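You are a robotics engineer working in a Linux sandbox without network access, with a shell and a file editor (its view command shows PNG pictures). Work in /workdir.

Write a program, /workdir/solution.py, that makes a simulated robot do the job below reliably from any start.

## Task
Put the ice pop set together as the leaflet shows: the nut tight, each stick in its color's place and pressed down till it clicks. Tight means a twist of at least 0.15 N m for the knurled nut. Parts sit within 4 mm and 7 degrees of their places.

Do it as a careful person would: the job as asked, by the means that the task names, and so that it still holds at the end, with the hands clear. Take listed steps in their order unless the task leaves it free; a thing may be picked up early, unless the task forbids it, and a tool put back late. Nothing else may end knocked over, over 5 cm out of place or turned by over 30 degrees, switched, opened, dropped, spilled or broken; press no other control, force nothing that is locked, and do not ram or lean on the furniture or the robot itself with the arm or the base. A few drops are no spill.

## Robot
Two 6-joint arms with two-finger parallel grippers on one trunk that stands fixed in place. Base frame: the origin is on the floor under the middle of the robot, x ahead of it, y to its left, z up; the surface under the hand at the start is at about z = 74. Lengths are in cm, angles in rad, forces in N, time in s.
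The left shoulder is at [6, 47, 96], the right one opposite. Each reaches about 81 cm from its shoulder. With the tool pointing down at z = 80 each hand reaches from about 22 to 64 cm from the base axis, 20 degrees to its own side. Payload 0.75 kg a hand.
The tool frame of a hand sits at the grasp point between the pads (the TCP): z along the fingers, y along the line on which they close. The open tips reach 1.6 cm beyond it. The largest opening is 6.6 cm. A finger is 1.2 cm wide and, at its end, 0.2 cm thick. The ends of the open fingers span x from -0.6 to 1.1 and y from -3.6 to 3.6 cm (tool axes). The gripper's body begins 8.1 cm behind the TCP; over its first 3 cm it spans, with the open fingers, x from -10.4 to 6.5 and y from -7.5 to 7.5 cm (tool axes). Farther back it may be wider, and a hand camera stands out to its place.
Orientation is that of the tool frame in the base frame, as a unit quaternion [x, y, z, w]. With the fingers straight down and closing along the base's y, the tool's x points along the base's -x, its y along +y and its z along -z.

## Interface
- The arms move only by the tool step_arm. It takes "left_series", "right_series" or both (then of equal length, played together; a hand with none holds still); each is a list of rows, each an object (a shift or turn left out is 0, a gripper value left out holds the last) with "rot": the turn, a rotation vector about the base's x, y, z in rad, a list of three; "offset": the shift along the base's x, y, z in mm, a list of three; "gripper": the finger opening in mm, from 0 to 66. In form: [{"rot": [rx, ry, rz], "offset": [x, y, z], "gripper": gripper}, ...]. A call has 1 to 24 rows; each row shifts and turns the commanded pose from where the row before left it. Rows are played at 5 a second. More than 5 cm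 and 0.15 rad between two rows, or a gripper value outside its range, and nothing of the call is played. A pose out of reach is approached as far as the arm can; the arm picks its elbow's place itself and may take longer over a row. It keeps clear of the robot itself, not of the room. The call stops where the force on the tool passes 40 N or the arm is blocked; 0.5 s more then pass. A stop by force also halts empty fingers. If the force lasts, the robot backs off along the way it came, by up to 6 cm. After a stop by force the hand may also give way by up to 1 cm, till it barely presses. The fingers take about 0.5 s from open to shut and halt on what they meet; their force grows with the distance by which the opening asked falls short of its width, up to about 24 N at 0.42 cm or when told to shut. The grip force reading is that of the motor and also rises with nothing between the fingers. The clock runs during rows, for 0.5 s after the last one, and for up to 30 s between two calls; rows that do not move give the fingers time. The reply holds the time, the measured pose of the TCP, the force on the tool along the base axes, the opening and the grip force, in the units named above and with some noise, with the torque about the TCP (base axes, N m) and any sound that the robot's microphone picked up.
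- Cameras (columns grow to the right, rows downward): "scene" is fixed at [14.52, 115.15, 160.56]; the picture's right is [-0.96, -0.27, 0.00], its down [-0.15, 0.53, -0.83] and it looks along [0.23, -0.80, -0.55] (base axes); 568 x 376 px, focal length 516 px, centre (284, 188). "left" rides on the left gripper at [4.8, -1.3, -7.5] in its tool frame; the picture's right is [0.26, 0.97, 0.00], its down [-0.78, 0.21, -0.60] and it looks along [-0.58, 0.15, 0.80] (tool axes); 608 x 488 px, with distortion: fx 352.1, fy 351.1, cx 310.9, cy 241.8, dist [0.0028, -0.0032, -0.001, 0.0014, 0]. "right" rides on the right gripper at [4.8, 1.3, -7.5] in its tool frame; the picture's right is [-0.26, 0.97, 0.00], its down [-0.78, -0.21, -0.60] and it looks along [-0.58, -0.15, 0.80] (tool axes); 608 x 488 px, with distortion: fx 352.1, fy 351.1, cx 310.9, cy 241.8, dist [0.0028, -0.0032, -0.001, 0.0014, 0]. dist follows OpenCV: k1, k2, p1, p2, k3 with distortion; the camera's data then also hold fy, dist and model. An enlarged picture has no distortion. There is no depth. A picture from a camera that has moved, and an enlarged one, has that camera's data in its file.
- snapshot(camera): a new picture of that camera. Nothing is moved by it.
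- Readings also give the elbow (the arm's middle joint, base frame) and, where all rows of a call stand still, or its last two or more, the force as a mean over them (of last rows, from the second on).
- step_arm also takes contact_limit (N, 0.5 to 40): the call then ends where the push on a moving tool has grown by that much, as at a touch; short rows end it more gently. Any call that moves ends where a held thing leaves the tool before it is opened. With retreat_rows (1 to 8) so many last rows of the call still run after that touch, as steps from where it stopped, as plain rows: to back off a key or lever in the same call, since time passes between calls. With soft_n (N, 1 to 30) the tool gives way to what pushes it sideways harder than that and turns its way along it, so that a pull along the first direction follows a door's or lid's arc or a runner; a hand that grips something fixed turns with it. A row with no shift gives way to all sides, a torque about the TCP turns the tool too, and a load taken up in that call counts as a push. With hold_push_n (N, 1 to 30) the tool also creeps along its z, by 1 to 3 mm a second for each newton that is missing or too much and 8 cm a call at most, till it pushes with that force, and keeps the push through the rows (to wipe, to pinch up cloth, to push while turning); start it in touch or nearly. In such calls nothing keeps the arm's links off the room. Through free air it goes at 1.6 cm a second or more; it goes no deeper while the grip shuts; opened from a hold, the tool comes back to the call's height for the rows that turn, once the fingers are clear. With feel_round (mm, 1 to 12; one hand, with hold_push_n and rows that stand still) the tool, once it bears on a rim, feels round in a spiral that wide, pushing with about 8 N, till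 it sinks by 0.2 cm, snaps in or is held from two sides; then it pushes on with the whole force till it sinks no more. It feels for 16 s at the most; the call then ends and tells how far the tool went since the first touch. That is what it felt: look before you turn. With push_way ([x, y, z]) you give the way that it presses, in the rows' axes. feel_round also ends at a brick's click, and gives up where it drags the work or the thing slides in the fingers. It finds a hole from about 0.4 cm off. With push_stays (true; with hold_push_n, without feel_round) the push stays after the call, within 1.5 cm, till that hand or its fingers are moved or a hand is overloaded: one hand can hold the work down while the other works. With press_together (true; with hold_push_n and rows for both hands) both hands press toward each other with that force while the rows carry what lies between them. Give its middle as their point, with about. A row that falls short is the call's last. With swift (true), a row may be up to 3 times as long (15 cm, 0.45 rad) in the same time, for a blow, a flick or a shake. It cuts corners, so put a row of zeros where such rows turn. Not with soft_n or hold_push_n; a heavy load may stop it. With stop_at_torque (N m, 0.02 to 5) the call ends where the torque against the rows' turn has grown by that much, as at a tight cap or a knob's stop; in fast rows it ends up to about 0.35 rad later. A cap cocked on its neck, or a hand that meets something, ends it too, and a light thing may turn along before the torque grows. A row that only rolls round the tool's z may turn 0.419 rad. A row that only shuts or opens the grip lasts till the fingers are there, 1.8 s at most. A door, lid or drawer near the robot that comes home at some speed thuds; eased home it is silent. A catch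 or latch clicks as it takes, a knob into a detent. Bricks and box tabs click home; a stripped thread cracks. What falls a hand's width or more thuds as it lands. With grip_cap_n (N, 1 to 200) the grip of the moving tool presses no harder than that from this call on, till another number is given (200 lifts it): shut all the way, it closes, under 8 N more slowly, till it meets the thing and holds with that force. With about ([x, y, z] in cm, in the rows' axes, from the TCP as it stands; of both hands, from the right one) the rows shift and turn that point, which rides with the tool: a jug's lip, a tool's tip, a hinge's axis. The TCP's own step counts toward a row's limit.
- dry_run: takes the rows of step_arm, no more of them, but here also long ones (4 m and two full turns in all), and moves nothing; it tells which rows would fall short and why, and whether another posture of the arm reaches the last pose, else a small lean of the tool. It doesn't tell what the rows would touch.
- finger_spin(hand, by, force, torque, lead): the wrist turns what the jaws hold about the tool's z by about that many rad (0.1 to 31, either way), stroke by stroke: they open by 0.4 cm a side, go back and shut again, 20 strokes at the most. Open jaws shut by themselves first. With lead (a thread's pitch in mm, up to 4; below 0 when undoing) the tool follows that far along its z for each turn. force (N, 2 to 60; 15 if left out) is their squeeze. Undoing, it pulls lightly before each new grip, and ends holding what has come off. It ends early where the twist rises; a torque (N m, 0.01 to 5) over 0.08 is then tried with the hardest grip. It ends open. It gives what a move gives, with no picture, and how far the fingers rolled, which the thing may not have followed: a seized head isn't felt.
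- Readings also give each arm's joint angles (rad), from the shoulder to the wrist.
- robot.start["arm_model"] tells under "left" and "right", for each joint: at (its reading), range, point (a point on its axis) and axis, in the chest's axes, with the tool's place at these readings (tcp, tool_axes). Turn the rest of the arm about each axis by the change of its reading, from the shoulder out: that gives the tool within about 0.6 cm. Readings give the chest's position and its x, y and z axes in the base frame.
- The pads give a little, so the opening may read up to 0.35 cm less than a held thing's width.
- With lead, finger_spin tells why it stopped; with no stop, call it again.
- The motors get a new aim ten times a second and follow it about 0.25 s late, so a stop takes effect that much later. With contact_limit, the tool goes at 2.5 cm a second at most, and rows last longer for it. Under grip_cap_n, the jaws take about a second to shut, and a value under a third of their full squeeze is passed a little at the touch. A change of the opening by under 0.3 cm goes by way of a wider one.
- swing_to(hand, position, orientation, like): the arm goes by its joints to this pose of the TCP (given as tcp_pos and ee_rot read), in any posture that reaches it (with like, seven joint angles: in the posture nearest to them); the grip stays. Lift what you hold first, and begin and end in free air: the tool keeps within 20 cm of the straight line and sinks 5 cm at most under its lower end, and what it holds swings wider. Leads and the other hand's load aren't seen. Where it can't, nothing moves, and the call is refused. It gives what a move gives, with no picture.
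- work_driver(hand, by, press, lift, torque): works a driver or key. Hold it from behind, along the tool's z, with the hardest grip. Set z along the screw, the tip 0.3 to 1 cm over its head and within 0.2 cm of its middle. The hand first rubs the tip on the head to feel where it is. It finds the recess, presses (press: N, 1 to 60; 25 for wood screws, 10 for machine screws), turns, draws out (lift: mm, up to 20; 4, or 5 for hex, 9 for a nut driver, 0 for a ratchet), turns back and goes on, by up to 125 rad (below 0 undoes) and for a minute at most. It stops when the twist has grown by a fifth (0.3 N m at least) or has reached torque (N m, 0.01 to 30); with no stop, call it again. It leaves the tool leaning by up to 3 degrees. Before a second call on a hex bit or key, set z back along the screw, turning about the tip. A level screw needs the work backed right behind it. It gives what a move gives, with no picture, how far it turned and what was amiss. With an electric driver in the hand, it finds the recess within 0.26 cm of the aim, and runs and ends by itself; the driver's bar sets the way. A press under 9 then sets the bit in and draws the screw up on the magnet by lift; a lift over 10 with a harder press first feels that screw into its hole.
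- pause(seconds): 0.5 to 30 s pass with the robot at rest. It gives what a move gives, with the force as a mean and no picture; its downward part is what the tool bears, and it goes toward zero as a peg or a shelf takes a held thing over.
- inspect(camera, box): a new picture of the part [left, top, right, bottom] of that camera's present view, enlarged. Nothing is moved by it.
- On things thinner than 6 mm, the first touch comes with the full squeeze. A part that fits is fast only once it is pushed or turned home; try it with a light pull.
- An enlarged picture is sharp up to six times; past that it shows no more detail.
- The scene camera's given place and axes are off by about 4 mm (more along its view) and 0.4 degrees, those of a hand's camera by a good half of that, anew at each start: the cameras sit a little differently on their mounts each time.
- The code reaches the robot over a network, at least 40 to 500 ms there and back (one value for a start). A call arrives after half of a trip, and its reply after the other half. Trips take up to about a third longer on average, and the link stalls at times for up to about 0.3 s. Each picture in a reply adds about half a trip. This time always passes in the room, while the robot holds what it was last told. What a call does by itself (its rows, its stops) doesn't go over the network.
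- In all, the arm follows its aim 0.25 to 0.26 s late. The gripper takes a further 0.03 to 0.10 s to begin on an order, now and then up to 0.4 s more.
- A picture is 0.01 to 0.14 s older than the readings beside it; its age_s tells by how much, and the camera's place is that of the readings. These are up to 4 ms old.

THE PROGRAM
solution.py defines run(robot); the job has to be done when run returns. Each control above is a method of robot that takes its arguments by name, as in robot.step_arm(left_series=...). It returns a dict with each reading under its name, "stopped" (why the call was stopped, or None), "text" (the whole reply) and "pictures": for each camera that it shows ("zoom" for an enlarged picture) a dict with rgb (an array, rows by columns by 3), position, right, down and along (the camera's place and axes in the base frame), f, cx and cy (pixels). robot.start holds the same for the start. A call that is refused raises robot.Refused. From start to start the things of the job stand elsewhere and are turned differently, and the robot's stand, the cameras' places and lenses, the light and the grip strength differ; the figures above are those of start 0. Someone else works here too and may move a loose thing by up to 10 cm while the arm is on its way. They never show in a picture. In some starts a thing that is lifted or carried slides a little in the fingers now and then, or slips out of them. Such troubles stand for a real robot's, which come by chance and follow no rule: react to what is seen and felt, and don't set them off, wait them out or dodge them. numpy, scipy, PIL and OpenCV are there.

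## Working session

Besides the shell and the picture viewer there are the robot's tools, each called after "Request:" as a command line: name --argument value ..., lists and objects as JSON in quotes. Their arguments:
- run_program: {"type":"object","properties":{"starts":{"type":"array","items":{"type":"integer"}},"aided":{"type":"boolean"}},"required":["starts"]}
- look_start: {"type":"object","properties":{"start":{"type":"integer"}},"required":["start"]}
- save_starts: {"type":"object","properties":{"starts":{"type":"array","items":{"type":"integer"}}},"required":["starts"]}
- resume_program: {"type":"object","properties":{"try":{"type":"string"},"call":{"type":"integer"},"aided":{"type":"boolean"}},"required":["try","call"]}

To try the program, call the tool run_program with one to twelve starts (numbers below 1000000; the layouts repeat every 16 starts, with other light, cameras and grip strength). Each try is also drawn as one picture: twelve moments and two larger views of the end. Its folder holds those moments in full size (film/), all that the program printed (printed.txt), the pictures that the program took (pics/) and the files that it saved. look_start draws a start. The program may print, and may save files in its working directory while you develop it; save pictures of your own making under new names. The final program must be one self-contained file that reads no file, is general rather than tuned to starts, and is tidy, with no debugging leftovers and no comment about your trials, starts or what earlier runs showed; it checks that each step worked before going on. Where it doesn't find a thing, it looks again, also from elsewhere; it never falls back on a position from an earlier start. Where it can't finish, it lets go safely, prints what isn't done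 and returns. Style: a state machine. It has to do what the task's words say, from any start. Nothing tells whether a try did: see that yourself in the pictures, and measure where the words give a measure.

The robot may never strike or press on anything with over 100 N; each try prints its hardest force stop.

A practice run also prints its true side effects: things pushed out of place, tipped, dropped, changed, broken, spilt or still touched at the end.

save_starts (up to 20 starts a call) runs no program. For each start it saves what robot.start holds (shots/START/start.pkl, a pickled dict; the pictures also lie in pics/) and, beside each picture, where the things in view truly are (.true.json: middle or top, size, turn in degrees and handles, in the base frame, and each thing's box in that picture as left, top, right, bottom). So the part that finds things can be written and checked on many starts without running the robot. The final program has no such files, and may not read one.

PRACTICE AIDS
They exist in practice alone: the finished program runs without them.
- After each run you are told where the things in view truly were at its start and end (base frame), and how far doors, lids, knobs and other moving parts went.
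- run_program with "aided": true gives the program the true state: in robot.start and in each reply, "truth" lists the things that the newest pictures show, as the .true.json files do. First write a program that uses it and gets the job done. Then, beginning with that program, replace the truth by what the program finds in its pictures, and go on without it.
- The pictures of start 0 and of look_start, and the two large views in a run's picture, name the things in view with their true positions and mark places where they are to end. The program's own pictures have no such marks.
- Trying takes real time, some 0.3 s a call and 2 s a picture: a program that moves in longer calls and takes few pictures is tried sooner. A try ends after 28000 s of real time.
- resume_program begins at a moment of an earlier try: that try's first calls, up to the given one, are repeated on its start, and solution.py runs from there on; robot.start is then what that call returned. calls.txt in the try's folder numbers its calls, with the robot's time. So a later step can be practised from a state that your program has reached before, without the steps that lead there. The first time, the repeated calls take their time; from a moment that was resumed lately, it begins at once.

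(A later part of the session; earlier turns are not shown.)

```bash
cd /workdir && cat src/l_hands.py
```

```text
# ---------------------------------------------------------------- handling things

EMPTY = .1
# Where a part is tried on its pins, one after the other: shifts along x and y, and a turn.
PECKS = [(0, 0, 0)] * 2 + [(*(rot(EZ * 2.4 * k) @ EX)[:2] * (.07 + .01 * k), (k % 3 - 1) * .04 * k * DEG) for k in range(13)]


def parking(arm):
    return around_shoulder(arm, .55, 32, 28, 0., -.2)


class Hands:
    """Carries out what the planner has chosen, and checks each move by sight and touch."""

    def __init__(self, rig, room):
        self.rig, self.room = rig, room

    @staticmethod
    def bulk(arm):
        """Points on the hand and on its load, in the tool frame."""
        points = hand_points(WIDEST)[0]
        return np.vstack([points, apply(arm.in_hand, arm.held.shape.cloud)]) if arm.held else points

    def raised(self, arm, T, floor):
        """A pose with the hand and its load above a level; it is drawn toward the shoulder if it has to be."""
        inward = arm.link.shoulder + unit((T[:3, 3] - arm.link.shoulder) * [1, 1, 0]) * 40 - T[:3, 3]
        upright = unit(np.cross(T[:3, 2], -EZ)) * tilt_of(T)
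        for pull, right in sorted(itertools.product(np.linspace(0, 1, 11), repeat=2), key=lambda s: s[0] + 2 * s[1]):
            goal = moved(T, np.r_[upright * right, inward * [pull, pull, 0]])
            goal = shift(z=max(floor - apply(goal, self.bulk(arm))[:, 2].min(), 0)) @ goal
            if arm.reaches(goal):
                break
        return goal

    def travel(self, arm, goal, opening=None):
        """Goes to a pose over the top of the things on the way."""
        start = arm.tool
        line = np.linspace(start[:2, 3], goal[:2, 3], 20)
        floor = 2.5 + max([TABLE + 9] + [apply(thing.pose, thing.shape.cloud)[:, 2].max() for thing in self.room.but(arm.held)
                                         if norm(line - thing.middle[:2], axis=1).min() < 20])
        for extra in range(0, 10, 2):
            up, over = (self.raised(arm, T, floor + extra) for T in (start, goal))
            postures = arm.path(arm.solve(up), arm.solve(over), 5.)
            if min(apply(arm.link.forward(q), self.bulk(arm))[:, 2].min() for q in postures) > floor - 1:
                break
        if not arm.aim_known:
            arm.move(up)
            arm.find_aim()
        arm.bias = np.zeros(6)
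        arm.move(up, over, goal, pace=3. if arm.held else 4.5, opening=opening)

    def park(self, arm):
        if norm(arm.tool[:3, 3] - parking(arm)[:3, 3]) > 4:
            self.travel(arm, parking(arm), None if arm.held else WIDEST)

    def make_room(self, arm, point):
        """Parks the other arm if it is anywhere near the way to a point."""
        other = self.rig.right if arm is self.rig.left else self.rig.left
        if norm(np.linspace(arm.tool[:2, 3], point[:2], 9) - other.tool[:2, 3], axis=1).min() < 36:
            self.park(other)

    def locate(self, thing, views, reach=.8, free=RESTING, turns=()):
        """Corrects the place of a thing that rests where it was seen before; it may have turned by one of these angles."""
        for angle in (0, *turns):
            seen = fit(thing.at(thing.pose @ turn(EZ * angle)), views, reach, free, self.room.but(thing))
            NOTE('locate', thing.name, thing.colour, seen.score, seen.in_view, delta(thing.pose, seen.pose) / [DEG, DEG, DEG, 1, 1, 1], keep=[seen]) if angle == 0 or seen.score > .55 else 0 #DEBUG
            if (seen.score > .55 and seen.in_view > 15) if angle else (seen.score > min(.45, .1 * seen.in_view - .2)):
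                thing.pose = seen.pose
                return
        raise Trouble(f'the {thing.name} is not where it was')

    def check_boards(self, view):
        """Sees that the boards in view are still where they were found; each of them is doubted but once."""
        for board in self.room.things:
            if board.shape in (MOLD_BOARD, STICK_BOARD) and board.score > .5 and norm(board.middle - view.tool[:3, 3]) < 30:
                seen = fit(board, [view], .5, RESTING, self.room.but(board))
                if seen.in_view > 40 and seen.score < .28:
                    board.score = seen.score
                    raise Trouble(f'the {board.name} is not where it was')

    def inspect_load(self, arm, reach=.8):
        """Finds how the load sits in the fingers, also if it has slid or turned; gives the view that showed it."""
        view, thing = arm.look(), arm.held
        if arm.opening < EMPTY:
            raise Trouble(f'the {thing.name} has slipped out of the fingers')
        loose = np.r_[np.array([.2, .2, .2] if thing.shape is NUT else [4, 12, 4]) * DEG, .4, .2, .4]

        def slid(step):
            T = view.tool @ shift(z=1) @ moved(np.eye(4), step) @ shift(z=-1) @ arm.in_hand
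            return fit(thing.at(T), [view], reach, loose, axes=view.tool[:3, :3])

        seen = slid(np.zeros(6))
        if seen.score < .5:
            NOTE('load at first', seen.score) #DEBUG
            others = [slid(step * size) for step in np.diag([.1, .12, .1, .5, .1, .5]) for size in (-4, -3, -2, -1, 1, 2, 3, 4)]
            seen = max([seen] + others, key=lambda guess: guess.score + .06 * (guess is seen))
        NOTE('load', thing.name, seen.score, seen.in_view, delta(arm.in_hand, inv(view.tool) @ seen.pose) / [DEG, DEG, DEG, 1, 1, 1], arm.opening, keep=[seen]) #DEBUG
        if seen.score < .25:
            raise Trouble(f'the {thing.name} is not in the fingers as it should be')
        arm.in_hand, thing.pose = inv(view.tool) @ seen.pose, seen.pose
        return view

    def close_on(self, arm, thing, grasp, way):
        """Goes in from the standoff and shuts the fingers."""
        goal = thing.pose @ grasp.tool
        arm.move(pose(None, way * .46) @ goal, pace=2.)
        arm.settle(pose(None, way * .46) @ goal, tolerance=.15)
        arm.move(goal, pace=1.)
        arm.settle(goal, tolerance=.15, tries=2)
        width = arm.grip(0)
        NOTE('grip', thing.name, grasp.part, grasp.width, width, delta(goal, arm.tool) / [DEG, DEG, DEG, 1, 1, 1]) #DEBUG
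        if width < EMPTY or abs(width - grasp.width) > .62:
            arm.grip(grasp.opening)
            raise Trouble(f'the fingers missed the {thing.name}')
        arm.held, arm.in_hand, arm.taken_from = thing, inv(arm.tool) @ thing.pose, thing.pose
        arm.in_hand[1, 3] = inv(grasp.tool)[1, 3]

    def seize(self, choice):
        arm, thing, grasp = choice.arm, choice.thing, choice.grasp
        NOTE('seize', thing.name, thing.colour, thing.middle, arm.side, grasp.part, grasp.width, 'tilt', tilt_of(thing.pose @ grasp.tool) / DEG, 'then', tilt_of((choice.place[0] if len(choice.place) == 2 else choice.place) @ grasp.tool) / DEG, 'cost', choice.cost, choice.way_out) #DEBUG
        self.make_room(arm, thing.middle)
        self.travel(arm, pose(None, choice.way_in) @ thing.pose @ grasp.tool, grasp.opening)
        view = arm.look()
        self.check_boards(view)
        self.locate(thing, [view])
        self.close_on(arm, thing, grasp, choice.way_in)

    def pick(self, choice):
        self.seize(choice)
        choice.arm.move(pose(None, choice.way_out) @ choice.arm.tool, pace=1.5)
        self.inspect_load(choice.arm)

    @staticmethod
    def holding_at(arm, place, height):
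        """The tool's pose that has the load at a height over a place."""
        return shift(z=height) @ place @ inv(arm.in_hand)

    @staticmethod
    def offset(arm, place):
        return (arm.tool @ arm.in_hand - place)[:3, 3]

    def lower(self, arm, place, height, tolerance, point=(0, 0, 0)):
        """Brings the load to a height over its place, with one of its points as exact as asked."""
        goal = self.holding_at(arm, place, height)
        arm.move(goal, pace=1.5)
        arm.settle(goal, apply(arm.in_hand, point), tolerance)

    def sink(self, arm, place, *heights):
        """Lowers the load gently through these heights over its place; tells whether it met nothing on the way."""
        for height in heights:
            arm.move(self.holding_at(arm, place, height), pace=.6)
            NOTE('sink', arm.held.name, height, self.offset(arm, place)) #DEBUG
            if self.offset(arm, place)[2] > height + .9:
                return False
        return True

    def put_on_pins(self, arm, sight, clear, stages):
        """Lowers the load onto pins from a clear height; if it lands on top, it is tried again a little to the side.

        sight(view) tells the load's place. A stage is a height to aim for and one that the load has to pass.
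        """
        hover = arm.tool
        for x, y, yaw in PECKS:
            place = sight(self.inspect_load(arm, .5))
            start = place @ level(x, y, clear, yaw)
            self.lower(arm, start, .55, .07)
            arm.move(self.holding_at(arm, start, 0), pace=.3)
            NOTE('peck', x, y, self.offset(arm, place) @ arm.tool[:3, :3]) #DEBUG
            trim, height = -.7 * self.offset(arm, start), clear
            for aim, mark in stages:
                arm.nudge([trim] + [EZ * (aim - height) / 4] * 4)
                NOTE('  down', aim, self.offset(arm, place) @ arm.tool[:3, :3], self.offset(arm, place)[2], arm.read('ft_force')) #DEBUG
                trim, height = 0 * trim, aim
                if self.offset(arm, place)[2] > mark:
                    break
            else:
                return place
            arm.move(shift(z=1.5) @ arm.tool, hover, pace=1.)
        raise Trouble(f'the {arm.held.name} does not go on')

    def press_home(self, arm, place):
        """Presses the load down, ever harder and with a wiggle, till it snaps in."""
        snaps, circle = self.rig.snaps, np.diff(np.vstack([0 * EZ, disc(1, 0, n=8), EX, 0 * EZ]), axis=0)
        arm.move(self.holding_at(arm, place, -.4), pace=.3)
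        for radius, deeper in ((0, .3), (.2, .2), (.35, .2), (0, .5)):
            NOTE('press', self.rig.snaps > snaps, delta(place, arm.tool @ arm.in_hand) / [DEG, DEG, DEG, 1, 1, 1], arm.read('ft_force')) #DEBUG
            if self.rig.snaps > snaps:
                break
            arm.nudge([-EZ * deeper, *(circle * radius if radius else [])])
        arm.move(arm.tool, pace=1.)

    def let_go(self, arm, spare=1.2):
        """Opens the fingers and draws them back along their length."""
        if arm.held:
            arm.held.pose, arm.held = arm.tool @ arm.in_hand, None
        arm.grip(min(arm.opening + spare, WIDEST))
        backs = [arm.tool @ shift(z=-back) for back in (STANDOFF, 3., 1.5)]
        arm.move(*[T for T in backs if arm.reaches(T, slack=0)][:1], pace=2.)

    def put_down(self, arm, place):
        thing = arm.held
        self.make_room(arm, place[:3, 3])
        self.travel(arm, self.holding_at(arm, place, 3.5))
        self.check_boards(self.inspect_load(arm, .5))
        self.lower(arm, place, 2., .2)
        if not self.sink(arm, place, .9, -.15):
            self.room.bare &= ~self.room.footprint([thing.at(place)])
            raise Trouble(f'the {thing.name} does not come down to the table')
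        self.let_go(arm, 2.)
        thing.pose = place
        self.find_again(arm, thing)

    def lay_down(self, arm):
        """Lowers the load where it is, till it bears on something, and lets it go."""
        drop = apply(arm.tool, self.bulk(arm))[:, 2].min() - TABLE
        self.rig.play({arm: [{'offset': [0, 0, -drop / 2]}] * 20}, may_stop=True, contact_limit=12)
        arm.lose_aim()
        self.let_go(arm)

    def find_again(self, arm, thing):
        """Looks from several sides how a thing has come to lie."""
        views = [arm.look()] + self.look_around(arm, thing.middle, 2)
        seen = fit(thing, views, 1.6, FREE, self.room.but(thing))
        NOTE('again', thing.name, seen.score, delta(thing.pose, seen.pose) / [DEG, DEG, DEG, 1, 1, 1], keep=[seen]) #DEBUG
        if seen.score < .45 or not can_rest(seen, self.room.but(thing)):
            raise Trouble(f'the {thing.name} did not stay where it was put')
        thing.pose = righted(seen.pose) if thing.shape in (NUT, STAND) else seen.pose

    def look_around(self, arm, point, count, height=18.):
        """Views of a point from different sides."""
        bearing, views = heading(point - arm.link.shoulder), []
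        for spin in np.linspace(-1, 1, count) * (.3 + .45 * count) * (1 if arm.q[5] > 0 else -1):
            for lean in (0, .3, .6):
                T = downward(point * [1, 1, 0] + EZ * (TABLE + height), bearing + spin, lean, bearing)
                T = pose(None, -rot(EZ * (bearing + spin)) @ EX * .45 * (T[2, 3] - point[2]) - rot(EZ * bearing) @ EX * lean * 12) @ T
                if arm.reaches(T) and self.room.hand_gap([T], WIDEST, self.room.but(arm.held)) > 1:
                    self.travel(arm, T, None if arm.held else WIDEST)
                    views.append(arm.look())
                    break
        return views

    def pass_over(self, place, taking):
        """The left hand takes the right hand's stick by its handle."""
        left, right = self.rig.arms
        stick = right.held
        self.make_room(right, place[:3, 3])
        self.travel(right, self.holding_at(right, place, 0))
        self.inspect_load(right, .5)
        self.travel(left, stick.pose @ taking.tool @ shift(z=-STANDOFF - 1), taking.opening)
        seen = fit(stick, [left.look()], 1.2, freedom(3, 3, .4, .4))
        NOTE('meet', seen.score, delta(stick.pose, seen.pose) / [DEG, DEG, DEG, 1, 1, 1], keep=[seen]) #DEBUG
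        if seen.score < .35:
            raise Trouble('the left hand does not see the stick')
        stick.pose = seen.pose
        self.close_on(left, stick, taking, stick.pose[:3, 2] * STANDOFF)
        left.taken_from = right.taken_from
        self.let_go(right, 2.)
        self.inspect_load(left)
```

```bash
cd /workdir && cat src/m_job.py
```

```text
# ---------------------------------------------------------------- the state machine

State = enum.Enum('State', 'CALIBRATE SURVEY STAND FRAME NUT SCREW TIGHTEN MOLDS STICKS CHECK RECOVER LEAVE DONE')
LEAFLET = ('blue', 'purple', 'pink', 'pink', 'purple', 'blue')
STROKE, SNUG, TIGHT, FIRM_TWIST, WRIST_FRICTION = 5.4, .1, .15, .35, .1
# The heights above the table at which a part may have come to lie.
FLOORS = (0., 2.7, 7.3, 10.5)
MOST_TROUBLES, MOST_STEPS = 12, 150


def cheapest(choices):
    return min(choices, key=lambda choice: choice.cost, default=NO_CHOICE)


def sits(thing, seat, proud=.4):
    """Whether a thing is in this seat, either way round, or no more than so far above it."""
    off = inv(seat) @ thing.pose
    return (norm(off[:2, 3]) < .5 and abs(off[2, 3]) < proud and off[2, 2] > .98
            and (abs(off[0, 0]) > .98 or thing.shape is NUT))


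def nearest_way(T, wanted):
    return min(both_ways(T), key=lambda way: norm(delta(way, wanted)[:3]))


class Job:
    """Each state is a method that does one step and gives the next state."""

    def __init__(self, robot):
        self.rig = Rig(robot)
        self.left, self.right = self.rig.arms
        self.room = self.planner = self.hands = None
        self.done, self.troubles, self.checks = set(), collections.Counter(), 0

    def run(self, state=State.CALIBRATE):
        for step in itertools.count():
            if state is State.DONE:
                return
            if step == MOST_STEPS:
                state = State.LEAVE
            CHECKPOINT(self, state) #DEBUG
            try:
                state = getattr(self, state.name.lower())()
            except Exception as trouble:
                print(f'{state.name}: {trouble}')
                NOTE('TROUBLE', trouble if isinstance(trouble, Trouble) else traceback.format_exc()) #DEBUG
                self.troubles[state] += 1
                if state is State.LEAVE:
                    state = State.LEAVE if self.troubles[state] < 3 else State.DONE
                elif self.troubles.total() > MOST_TROUBLES:
                    state = State.LEAVE
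                else:
                    state = State.RECOVER if self.room else State.CALIBRATE

    # ------------------------------------------------ what is where

    def all(self, shape):
        return [thing for thing in self.room.things if thing.shape is shape]

    def the(self, shape):
        if not self.all(shape):
            raise Trouble(f'the {NAMES[shape]} has not been found')
        return self.all(shape)[0]

    def seat(self, shape, slot=None):
        height = {FRAME: 0, NUT: FRAME_THICK, MOLD: FRAME_THICK - FLANGE_Z, STICK: FRAME_THICK - FLANGE_Z + MOLD_TOP}
        return self.the(STAND).pose @ shift(*((0, 0) if slot is None else SLOTS[slot]), POST_TOP + height[shape])

    def seated(self, shape, slot=None):
        """The part that is in its place, be it fast or not yet."""
        return next((thing for thing in self.all(shape) if sits(thing, self.seat(shape, slot), .3 if shape is FRAME else 1.)
                     and thing.colour in (None, LEAFLET[slot or 0])), None)

    def assembled(self):
        parts = [self.the(STAND), self.seated(FRAME), self.seated(NUT)]
        parts += [self.seated(shape, slot) for shape in (MOLD, STICK) for slot in range(len(SLOTS))]
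        return [part for part in parts if part and part is not self.left.held]

    def loose(self, shape):
        assembled = self.assembled()
        return [thing for thing in self.all(shape) if thing not in assembled]

    def locate_set(self, views):
        """Corrects the place of the stand and of all that is on it."""
        parts = self.assembled()
        leader = self.the(FRAME if self.seated(FRAME) in parts else STAND)
        on_leader = [inv(leader.pose) @ part.pose for part in parts]
        self.hands.locate(leader, views, turns=[sign * k * 5 * DEG for k in range(1, 19) for sign in (-1, 1)])
        placed = righted(leader.pose)
        for part, T in zip(parts, on_leader):
            part.pose = placed @ T

    def survey_views(self):
        """Views of the whole table; each survey takes them from other places than the one before."""
        views, lap = [], self.troubles.total()
        aside = shift(*rot(EZ * 2.4 * lap) @ EX * 3 * bool(lap))
        for arm in self.rig.arms:
            if not arm.aim_known:
                arm.find_aim()
            arm.move(parking(arm), opening=WIDEST)
        for arm in self.rig.arms:
            for T in survey_poses(arm):
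                varied = aside @ T @ turn(EZ * .25 * np.sin(2. * lap))
                arm.move(varied if arm.reaches(varied) else T, pace=4.8)
                views.append(arm.look())
            arm.move(parking(arm))
        return views

    def find_set(self, views):
        """The stand and the parts that are done, wherever they have been moved together."""
        frame, parts = self.the(FRAME), [self.the(STAND), *self.done]
        on_frame = [inv(frame.pose) @ part.pose for part in parts]

        def fitted(guess):
            T = nearest_way(guess.pose, frame.pose)
            riders = [part.at(T @ on) for part, on in zip(parts, on_frame) if part is not frame]
            return fit(frame.at(T), views_of(guess.middle, views, 10), .8, freedom(tilt=.3, height=.2), riders)

        guesses = [frame] + Plan(views).search(frame.at(shift(z=TABLE + POST_TOP)), POST_TOP + FRAME_THICK, 4)
        seen = max(map(fitted, guesses), key=lambda thing: thing.score)
        NOTE('set', seen.score, delta(frame.pose, seen.pose) / [DEG, DEG, DEG, 1, 1, 1]) #DEBUG
        if seen.score < .38:
            self.done.clear()
            return []
        for part, on in zip(parts, on_frame):
            part.pose = righted(seen.pose) @ on
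        return parts

    def take_stock(self, views, expected):
        """Checks the things that were known, searches for all others and maps the table."""
        known = self.find_set(views) if self.done else []
        for thing in [thing for thing in expected if thing not in known]:
            seen = fit(thing, views_of(thing.middle, views, 10), .5, freedom(tilt=3, height=.3), [t for t in expected if t is not thing])
            NOTE('stock', thing.name, seen.score, seen.in_view) if seen.score < .6 else 0 #DEBUG
            if seen.score > .5 and (thing.shape.radius > 10 or can_rest(seen, known)):
                thing.pose = seen.pose
                known.append(thing)
        finder = Finder(views, known)

        def lacking(shape, count=1, colour=None):
            return count - sum(thing.shape is shape and thing.colour == colour for thing in finder.known)

        if lacking(STAND):
            finder.stand()
        if lacking(FRAME):
            finder.frame()
        if lacking(MOLD, 6):
            finder.upright_molds(lacking(MOLD, 6))
        for board in (MOLD_BOARD, STICK_BOARD):
            if lacking(board):
                finder.board(board)
        Room(views, finder.known)
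        for colour in sorted(set(LEAFLET)):
            if lacking(STICK, 2, colour):
                finder.sticks(colour, lacking(STICK, 2, colour))
        for floor in FLOORS:
            if lacking(NUT):
                finder.nut(floor)
            if lacking(MOLD, 6):
                finder.fallen_molds(lacking(MOLD, 6), floor)
        self.room = Room(views, sorted(finder.known, key=lambda thing: -thing.shape.radius))
        self.planner, self.hands = Planner(self.rig, self.room), Hands(self.rig, self.room)
        NOTE('things', len(finder.known)) #DEBUG

    def shift_aside(self, things, shunned=None, depth=2):
        """Lays one of these things where it is handier, or else one that is in its way; tells whether it did."""
        small = [thing for shape in (MOLD, STICK, NUT) for thing in self.loose(shape)]
        for (grasps, limit), ignored in itertools.product(((grasps_of, 13.), (skew_grasps_of, 40.)), ([], small)[:depth]):
            choice = cheapest(self.planner.take(thing, self.rig.arms, grasps(thing.shape),
                                                self.planner.onto_table(thing, shunned), limit, ignored) for thing in things)
            if choice.thing and not ignored:
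                self.hands.pick(choice)
                self.hands.put_down(choice.arm, choice.place)
                return True
            if choice.thing:
                points, wanted = swept(approach(choice.thing.pose @ choice.grasp.tool, choice.way_in), choice.grasp.opening)
                in_the_way = [thing for thing in small if thing is not choice.thing
                              and (thing.shape.distance(apply(inv(thing.pose), points)) < wanted).any()]
                if self.shift_aside(in_the_way, points, depth - 1):
                    return True
        return False

    def make_handy(self, shape):
        self.the(shape)
        if not self.shift_aside(self.loose(shape)):
            raise Trouble(f'no loose {NAMES[shape]} can be taken')

    # ------------------------------------------------ states

    def calibrate(self):
        """Looks the table over, and learns from these pictures how the joints and the cameras truly sit."""
        views = self.survey_views()
        calibration = Calibration(views, self.rig.arms)
        calibration.by_texture()
        finder = Finder(views)
        plates = finder.stand() + finder.frame()
        molds = finder.upright_molds(6)
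        plates += finder.board(STICK_BOARD)
        for thing in plates + molds:
            x, y, z = thing.pose[:3, 3]
            thing.pose = level(x, y, z if thing in molds else TABLE + 1.95 * (thing.shape is FRAME), heading(thing.pose[:, 0]))
        calibration.by_shapes(plates + molds, [freedom(tilt=.03, height=.5 if t in molds else .01) for t in plates + molds])
        for view in views:
            view.mask_fingers()
        self.take_stock(views, [])
        return State.STAND

    def survey(self):
        self.take_stock(self.survey_views(), self.room.things)
        return State.STAND

    def stand(self):
        """Sets the stand where the left hand can work on it from straight above."""
        stand, arm = self.the(STAND), self.left
        if abs(span(arm, stand.middle) - EASY_SPAN) < 11 or self.seated(FRAME):
            return State.FRAME
        haul = self.planner.haul(stand, arm, LIFTING_SPAN - self.troubles[State.STAND])
        track = np.vstack([apply(stand.pose, ring(11.5 + t, 6.2 + t, 1.6, 0)) + haul * t / 1.5 for t in (0, 1.5 * haul.any())])
        track = spatial.Delaunay(track[:, :2])
        in_the_way = [thing for shape in (MOLD, STICK, NUT) for thing in self.all(shape)
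                      if track.find_simplex(apply(thing.pose, shape.cloud)[:, :2]).max() >= 0]
        if self.shift_aside(in_the_way, self.room.cells[track.find_simplex(self.room.cells) >= 0]):
            return State.STAND
        choice = self.planner.take(stand, [arm], grasps_of(STAND), self.planner.onto_table(stand), 20.)
        if not choice.thing:
            raise Trouble('the stand cannot be taken')
        self.hands.seize(choice)
        NOTE('haul', haul, span(arm, stand.middle)) #DEBUG
        if haul.any():
            arm.move(pose(None, haul + EZ * .5) @ arm.tool, pace=1.)
        arm.move(shift(z=4) @ arm.tool, pace=1.)
        self.hands.inspect_load(arm)
        self.hands.put_down(arm, choice.place)
        return State.STAND

    def frame(self):
        frame, arm = self.the(FRAME), self.left
        if self.seated(FRAME):
            self.done.add(frame)
            return State.NUT
        choice = self.planner.take(frame, [arm], grasps_by(FRAME, 'middle'), self.planner.into(frame, [self.seat(FRAME)], 5), 15.)
        if not choice.thing:
            self.make_handy(FRAME)
            return State.FRAME
        views = []
        for back in (7., 0.):
            self.hands.travel(arm, shift(z=5) @ choice.place @ choice.grasp.tool @ shift(x=back), WIDEST)
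            views.append(arm.look())

        def sight(view):
            self.hands.locate(self.the(STAND), [view], .5, freedom(.1, .15, .3, .02))
            return nearest_way(self.seat(FRAME), choice.place)

        self.locate_set(views)
        self.hands.pick(choice)
        self.hands.travel(arm, self.hands.holding_at(arm, nearest_way(self.seat(FRAME), choice.place), 4))
        place = self.hands.put_on_pins(arm, sight, STUD_TOP - POST_TOP + .35, [(.85, 1.2), (-.3, .25)])
        self.hands.let_go(arm)
        frame.pose = place
        self.locate_set([arm.look()])
        return State.FRAME

    def over_stud(self, wrist):
        """The nut's seat, turned so that the left hand holds the nut there with its last joint at this angle."""
        seat = self.seat(NUT)
        return seat @ turn(EZ * (self.left.link.inverse(seat @ BY_TOP.tool)[5] - wrist))

    def sight_stud(self, view):
        self.locate_set([view])
        stud = fit(Thing(STUD, self.over_stud(-STROKE / 2)), [view], .25, freedom(.1, .1, .1, .03), self.all(NUT) + self.all(FRAME))
        NOTE('stud', stud.score, (stud.pose - self.seat(NUT))[:3, 3]) #DEBUG
        return stud.pose

    def nut(self):
        nut, arm = self.the(NUT), self.left
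        if self.seated(NUT):
            return State.MOLDS if nut in self.done else State.SCREW
        nut.pose = righted(nut.pose)
        choice = self.planner.take(nut, [arm], grasps_by(NUT, 'top'), lambda *_: (0, self.seat(NUT)))
        if not choice.thing:
            self.make_handy(NUT)
            return State.NUT
        self.hands.pick(choice)
        arm.in_hand = arm.in_hand @ choice.grasp.tool @ inv(BY_TOP.tool)
        self.hands.travel(arm, self.hands.holding_at(arm, self.over_stud(-STROKE / 2), 5.5))
        place = self.hands.put_on_pins(arm, self.sight_stud, STUD_TOP - POST_TOP - FRAME_THICK + .35, [(.35, .7)])
        arm.roll(STROKE, stop_at_torque=SNUG)
        NOTE('nut started', self.hands.offset(arm, place), arm.read('ft_force'), arm.twist) #DEBUG
        self.hands.let_go(arm)
        nut.pose = shift(z=.5) @ place
        return State.SCREW

    def take_nut(self, wrist):
        """Takes the nut on its stud, with the last joint at this angle."""
        arm = self.left
        if norm(arm.tool[:3, 3] - self.the(NUT).middle) > 2:
            self.hands.travel(arm, self.over_stud(wrist) @ BY_TOP.tool @ shift(z=-3), BY_TOP.opening)
        self.locate_set([arm.look()])
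        goal = self.over_stud(wrist) @ BY_TOP.tool
        if norm(delta(goal, arm.tool)[3:]) > .5:
            arm.move(goal, pace=1.)
        arm.settle(goal, tolerance=.1)
        if abs(arm.grip(0) - BY_TOP.width) > .3:
            raise Trouble('the nut is not on its stud')

    def screw(self):
        """Runs the nut down stroke by stroke; a light push keeps the stand from turning along."""
        arm = self.left
        for _ in range(12):
            self.take_nut(-STROKE / 2)
            arm.nudge([-EZ * .4] * 2)
            free = arm.roll(STROKE, stop_at_torque=SNUG)
            NOTE('stroke', free, arm.q[5], (arm.tool - self.seat(NUT))[:3, 3], arm.read('ft_force'), arm.twist) #DEBUG
            if not free:
                self.hands.let_go(arm)
                return State.TIGHTEN
            arm.nudge([EZ * .8])
            arm.grip(BY_TOP.opening)
            arm.roll(-STROKE)
        raise Trouble('the nut does not run down')

    def tighten(self):
        """Sees that the nut is down on the frame, and turns it in small steps till it takes a firm twist."""
        arm, nut = self.left, self.the(NUT)
        views = [arm.look()]
        self.locate_set(views)
        seen = max((fit(nut.at(shift(z=z) @ self.seat(NUT)), views, .3, freedom(.1, 1, .02, .3)) for z in (0, .4, .8)),
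                   key=lambda thing: thing.score)
        NOTE('nut height', seen.score, delta(self.seat(NUT), seen.pose)[3:], keep=[seen]) #DEBUG
        if seen.score < .3:
            raise Trouble('the nut is not on its stud')
        nut.pose, twists = seen.pose, [0]
        if not sits(nut, self.seat(NUT), .3):
            return State.SCREW
        self.take_nut(-1.)
        arm.nudge([-EZ * .4] * 3)
        while len(twists) < 40 and np.mean(twists[-2:]) < FIRM_TWIST:
            arm.roll(.03 if twists[-1] > TIGHT else .07)
            twists.append(arm.twist)
        NOTE('tighten', np.array(twists), arm.read('ft_force')) #DEBUG
        arm.roll(-.03)
        arm.nudge([EZ * 1.2])
        self.hands.let_go(arm)
        if np.mean(sorted(twists)[-3:]) < TIGHT + WRIST_FRICTION:
            return State.SCREW
        self.done.add(nut)
        return State.MOLDS

    def bring_over(self, place, height):
        """Carries the left hand's load over a place in the set, looks at both and gives the corrected place."""
        arm, on_stand = self.left, inv(self.the(STAND).pose) @ place
        if height:
            self.hands.travel(arm, self.hands.holding_at(arm, place, height))
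        self.locate_set([self.hands.inspect_load(arm)])
        return self.the(STAND).pose @ on_stand

    def molds(self):
        arm, choice = self.left, NO_CHOICE
        self.done.update(part for part in self.assembled() if part.shape is MOLD)
        seats = [self.seat(MOLD, slot) for slot in range(len(SLOTS)) if not self.seated(MOLD, slot)]
        if not seats:
            return State.STICKS
        for mold in self.loose(MOLD):
            choice = cheapest([choice, self.planner.take(mold, [arm], grasps_by(MOLD, 'neck'),
                                                         self.planner.into(mold, seats, 10), min(choice.cost, 9.))])
        if not choice.thing:
            self.make_handy(MOLD)
            return State.MOLDS
        self.hands.pick(choice)
        place = choice.place
        for _ in range(3):
            place = self.bring_over(place, 10)
            self.hands.lower(arm, place, 7., .2)
            if self.hands.sink(arm, place, 4.5, 2.):
                self.hands.lower(arm, place, 2., .1, EZ * FLANGE_Z)
                if self.hands.sink(arm, place, -.1):
                    self.hands.let_go(arm, 1.)
                    choice.thing.pose = place
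                    self.hands.locate(choice.thing, [arm.look()], reach=.4)
                    choice.thing.pose = place
                    return State.MOLDS
        raise Trouble('the mold does not go into its slot')

    def sticks(self):
        arm, choice = self.left, NO_CHOICE
        waiting = [slot for slot in range(len(SLOTS)) if self.seated(STICK, slot) not in self.done]
        if not waiting:
            return State.CHECK
        for slot in waiting:
            if self.seated(STICK, slot):
                return self.press_again(slot)

        def into_mold(stick):
            return self.planner.into(stick, [self.seat(STICK, slot) for slot in waiting if LEAFLET[slot] == stick.colour], 7)

        for stick in self.loose(STICK):
            for hand, grasps, sequel in ((arm, grasps_by(STICK, 'handle'), into_mold(stick)),
                                         (self.right, grasps_of(STICK), self.planner.hand_over)):
                choice = cheapest([choice, self.planner.take(stick, [hand], grasps, sequel, min(choice.cost, 9.))])
        if not choice.thing:
            self.make_handy(STICK)
            return State.STICKS
        stick, place = choice.thing, choice.place
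        self.hands.pick(choice)
        if choice.arm is not arm:
            self.hands.pass_over(*choice.place)
            _, place = into_mold(stick)(arm, BY_HANDLE._replace(tool=inv(arm.in_hand)), np.inf)
            if place is None:
                raise Trouble('the mold is out of reach')
        place, snaps = self.bring_over(place, 7), self.rig.snaps
        self.hands.lower(arm, place, 6., .2, EZ * BLADE_END)
        for _ in range(4):
            self.hands.lower(arm, place, 1., .07)
            self.hands.press_home(arm, place)
            if self.rig.snaps > snaps:
                self.hands.let_go(arm)
                stick.pose = place
                self.done.add(stick)
                return State.STICKS
            arm.move(shift(z=2.5) @ arm.tool, pace=1.)
            place = self.bring_over(place, 0)
        raise Trouble('the stick does not click')

    def press_again(self, slot):
        """Presses on a stick that stands in its mold but may not be home."""
        stick = self.seated(STICK, slot)
        place = nearest_way(self.seat(STICK, slot), stick.pose)
        choice = self.planner.take(stick, [self.left], grasps_by(STICK, 'handle'), self.planner.into(stick, [place], 0))
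        if not choice.thing:
            raise Trouble('the stick cannot be taken')
        self.hands.seize(choice)
        try:
            self.hands.press_home(self.left, place)
        finally:
            self.hands.let_go(self.left)
        stick.pose = place
        self.done.add(stick)
        return State.STICKS

    def check(self):
        """Looks the finished set over from all sides."""
        views = self.hands.look_around(self.left, self.the(NUT).middle, 4, 21.)
        self.locate_set(views)
        self.checks += 1
        for part in self.assembled()[2:]:
            seen = fit(part, views, .6, freedom(3, 3, .3, .3), self.room.but(part))
            NOTE('check', part.name, seen.score, seen.in_view, delta(part.pose, seen.pose) / [DEG, DEG, DEG, 1, 1, 1]) #DEBUG
            if seen.score < (.15 if part.shape is MOLD else .4):
                self.done.discard(part)
                raise Trouble(f'a {part.name} has left its place')
            if part.shape is STICK and not sits(seen, part.pose, .25):
                self.done.discard(part)
        return State.STICKS if self.lacks() and self.checks < 3 else State.LEAVE

    def lacks(self):
        """What is not done, in words."""
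        count = collections.Counter(part.shape for part in self.done)
        return [words.format(wanted - count[shape]) for shape, wanted, words in (
            (FRAME, 1, 'the frame is not on the stand'), (NUT, 1, 'the nut is not tight'),
            (MOLD, 6, '{} of the molds not in the frame'), (STICK, 6, '{} of the sticks not pressed home')) if count[shape] < wanted]

    def recover(self):
        """Empties and parks both hands, so that the table can be looked over anew."""
        self.empty_hands(self.troubles[State.RECOVER] % 3 < 2)
        return State.SURVEY

    def leave(self):
        if self.room:
            self.empty_hands(not self.troubles[State.LEAVE])
        return State.DONE

    def empty_hands(self, by_plan):
        """Parks the hands; a load is put down first, on a spot chosen for it or else right below."""
        for arm in self.rig.arms:
            if arm.held and (arm.grip(0) < EMPTY or (arm is self.left and arm.held is self.right.held)):
                arm.held = None
            if not arm.held:
                if norm(arm.tool[:3, 3] - parking(arm)[:3, 3]) > 4:
                    self.hands.let_go(arm, .6)
                self.hands.park(arm)
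        for arm in self.rig.arms:
            if arm.held and by_plan:
                grasp = Grasp(inv(arm.in_hand), arm.opening, min(arm.opening + 1.2, WIDEST), 0, None)
                _, place = self.planner.onto_table(arm.held)(arm, grasp, np.inf)
                self.hands.put_down(arm, arm.taken_from if place is None else place)
            elif arm.held:
                self.hands.lay_down(arm)
            self.hands.park(arm)


def run(robot):
    job = Job(robot)
    job.run()
    print('Not done: ' + '; '.join(job.lacks()) if job.lacks() else 'The ice pop set is put together.')
```

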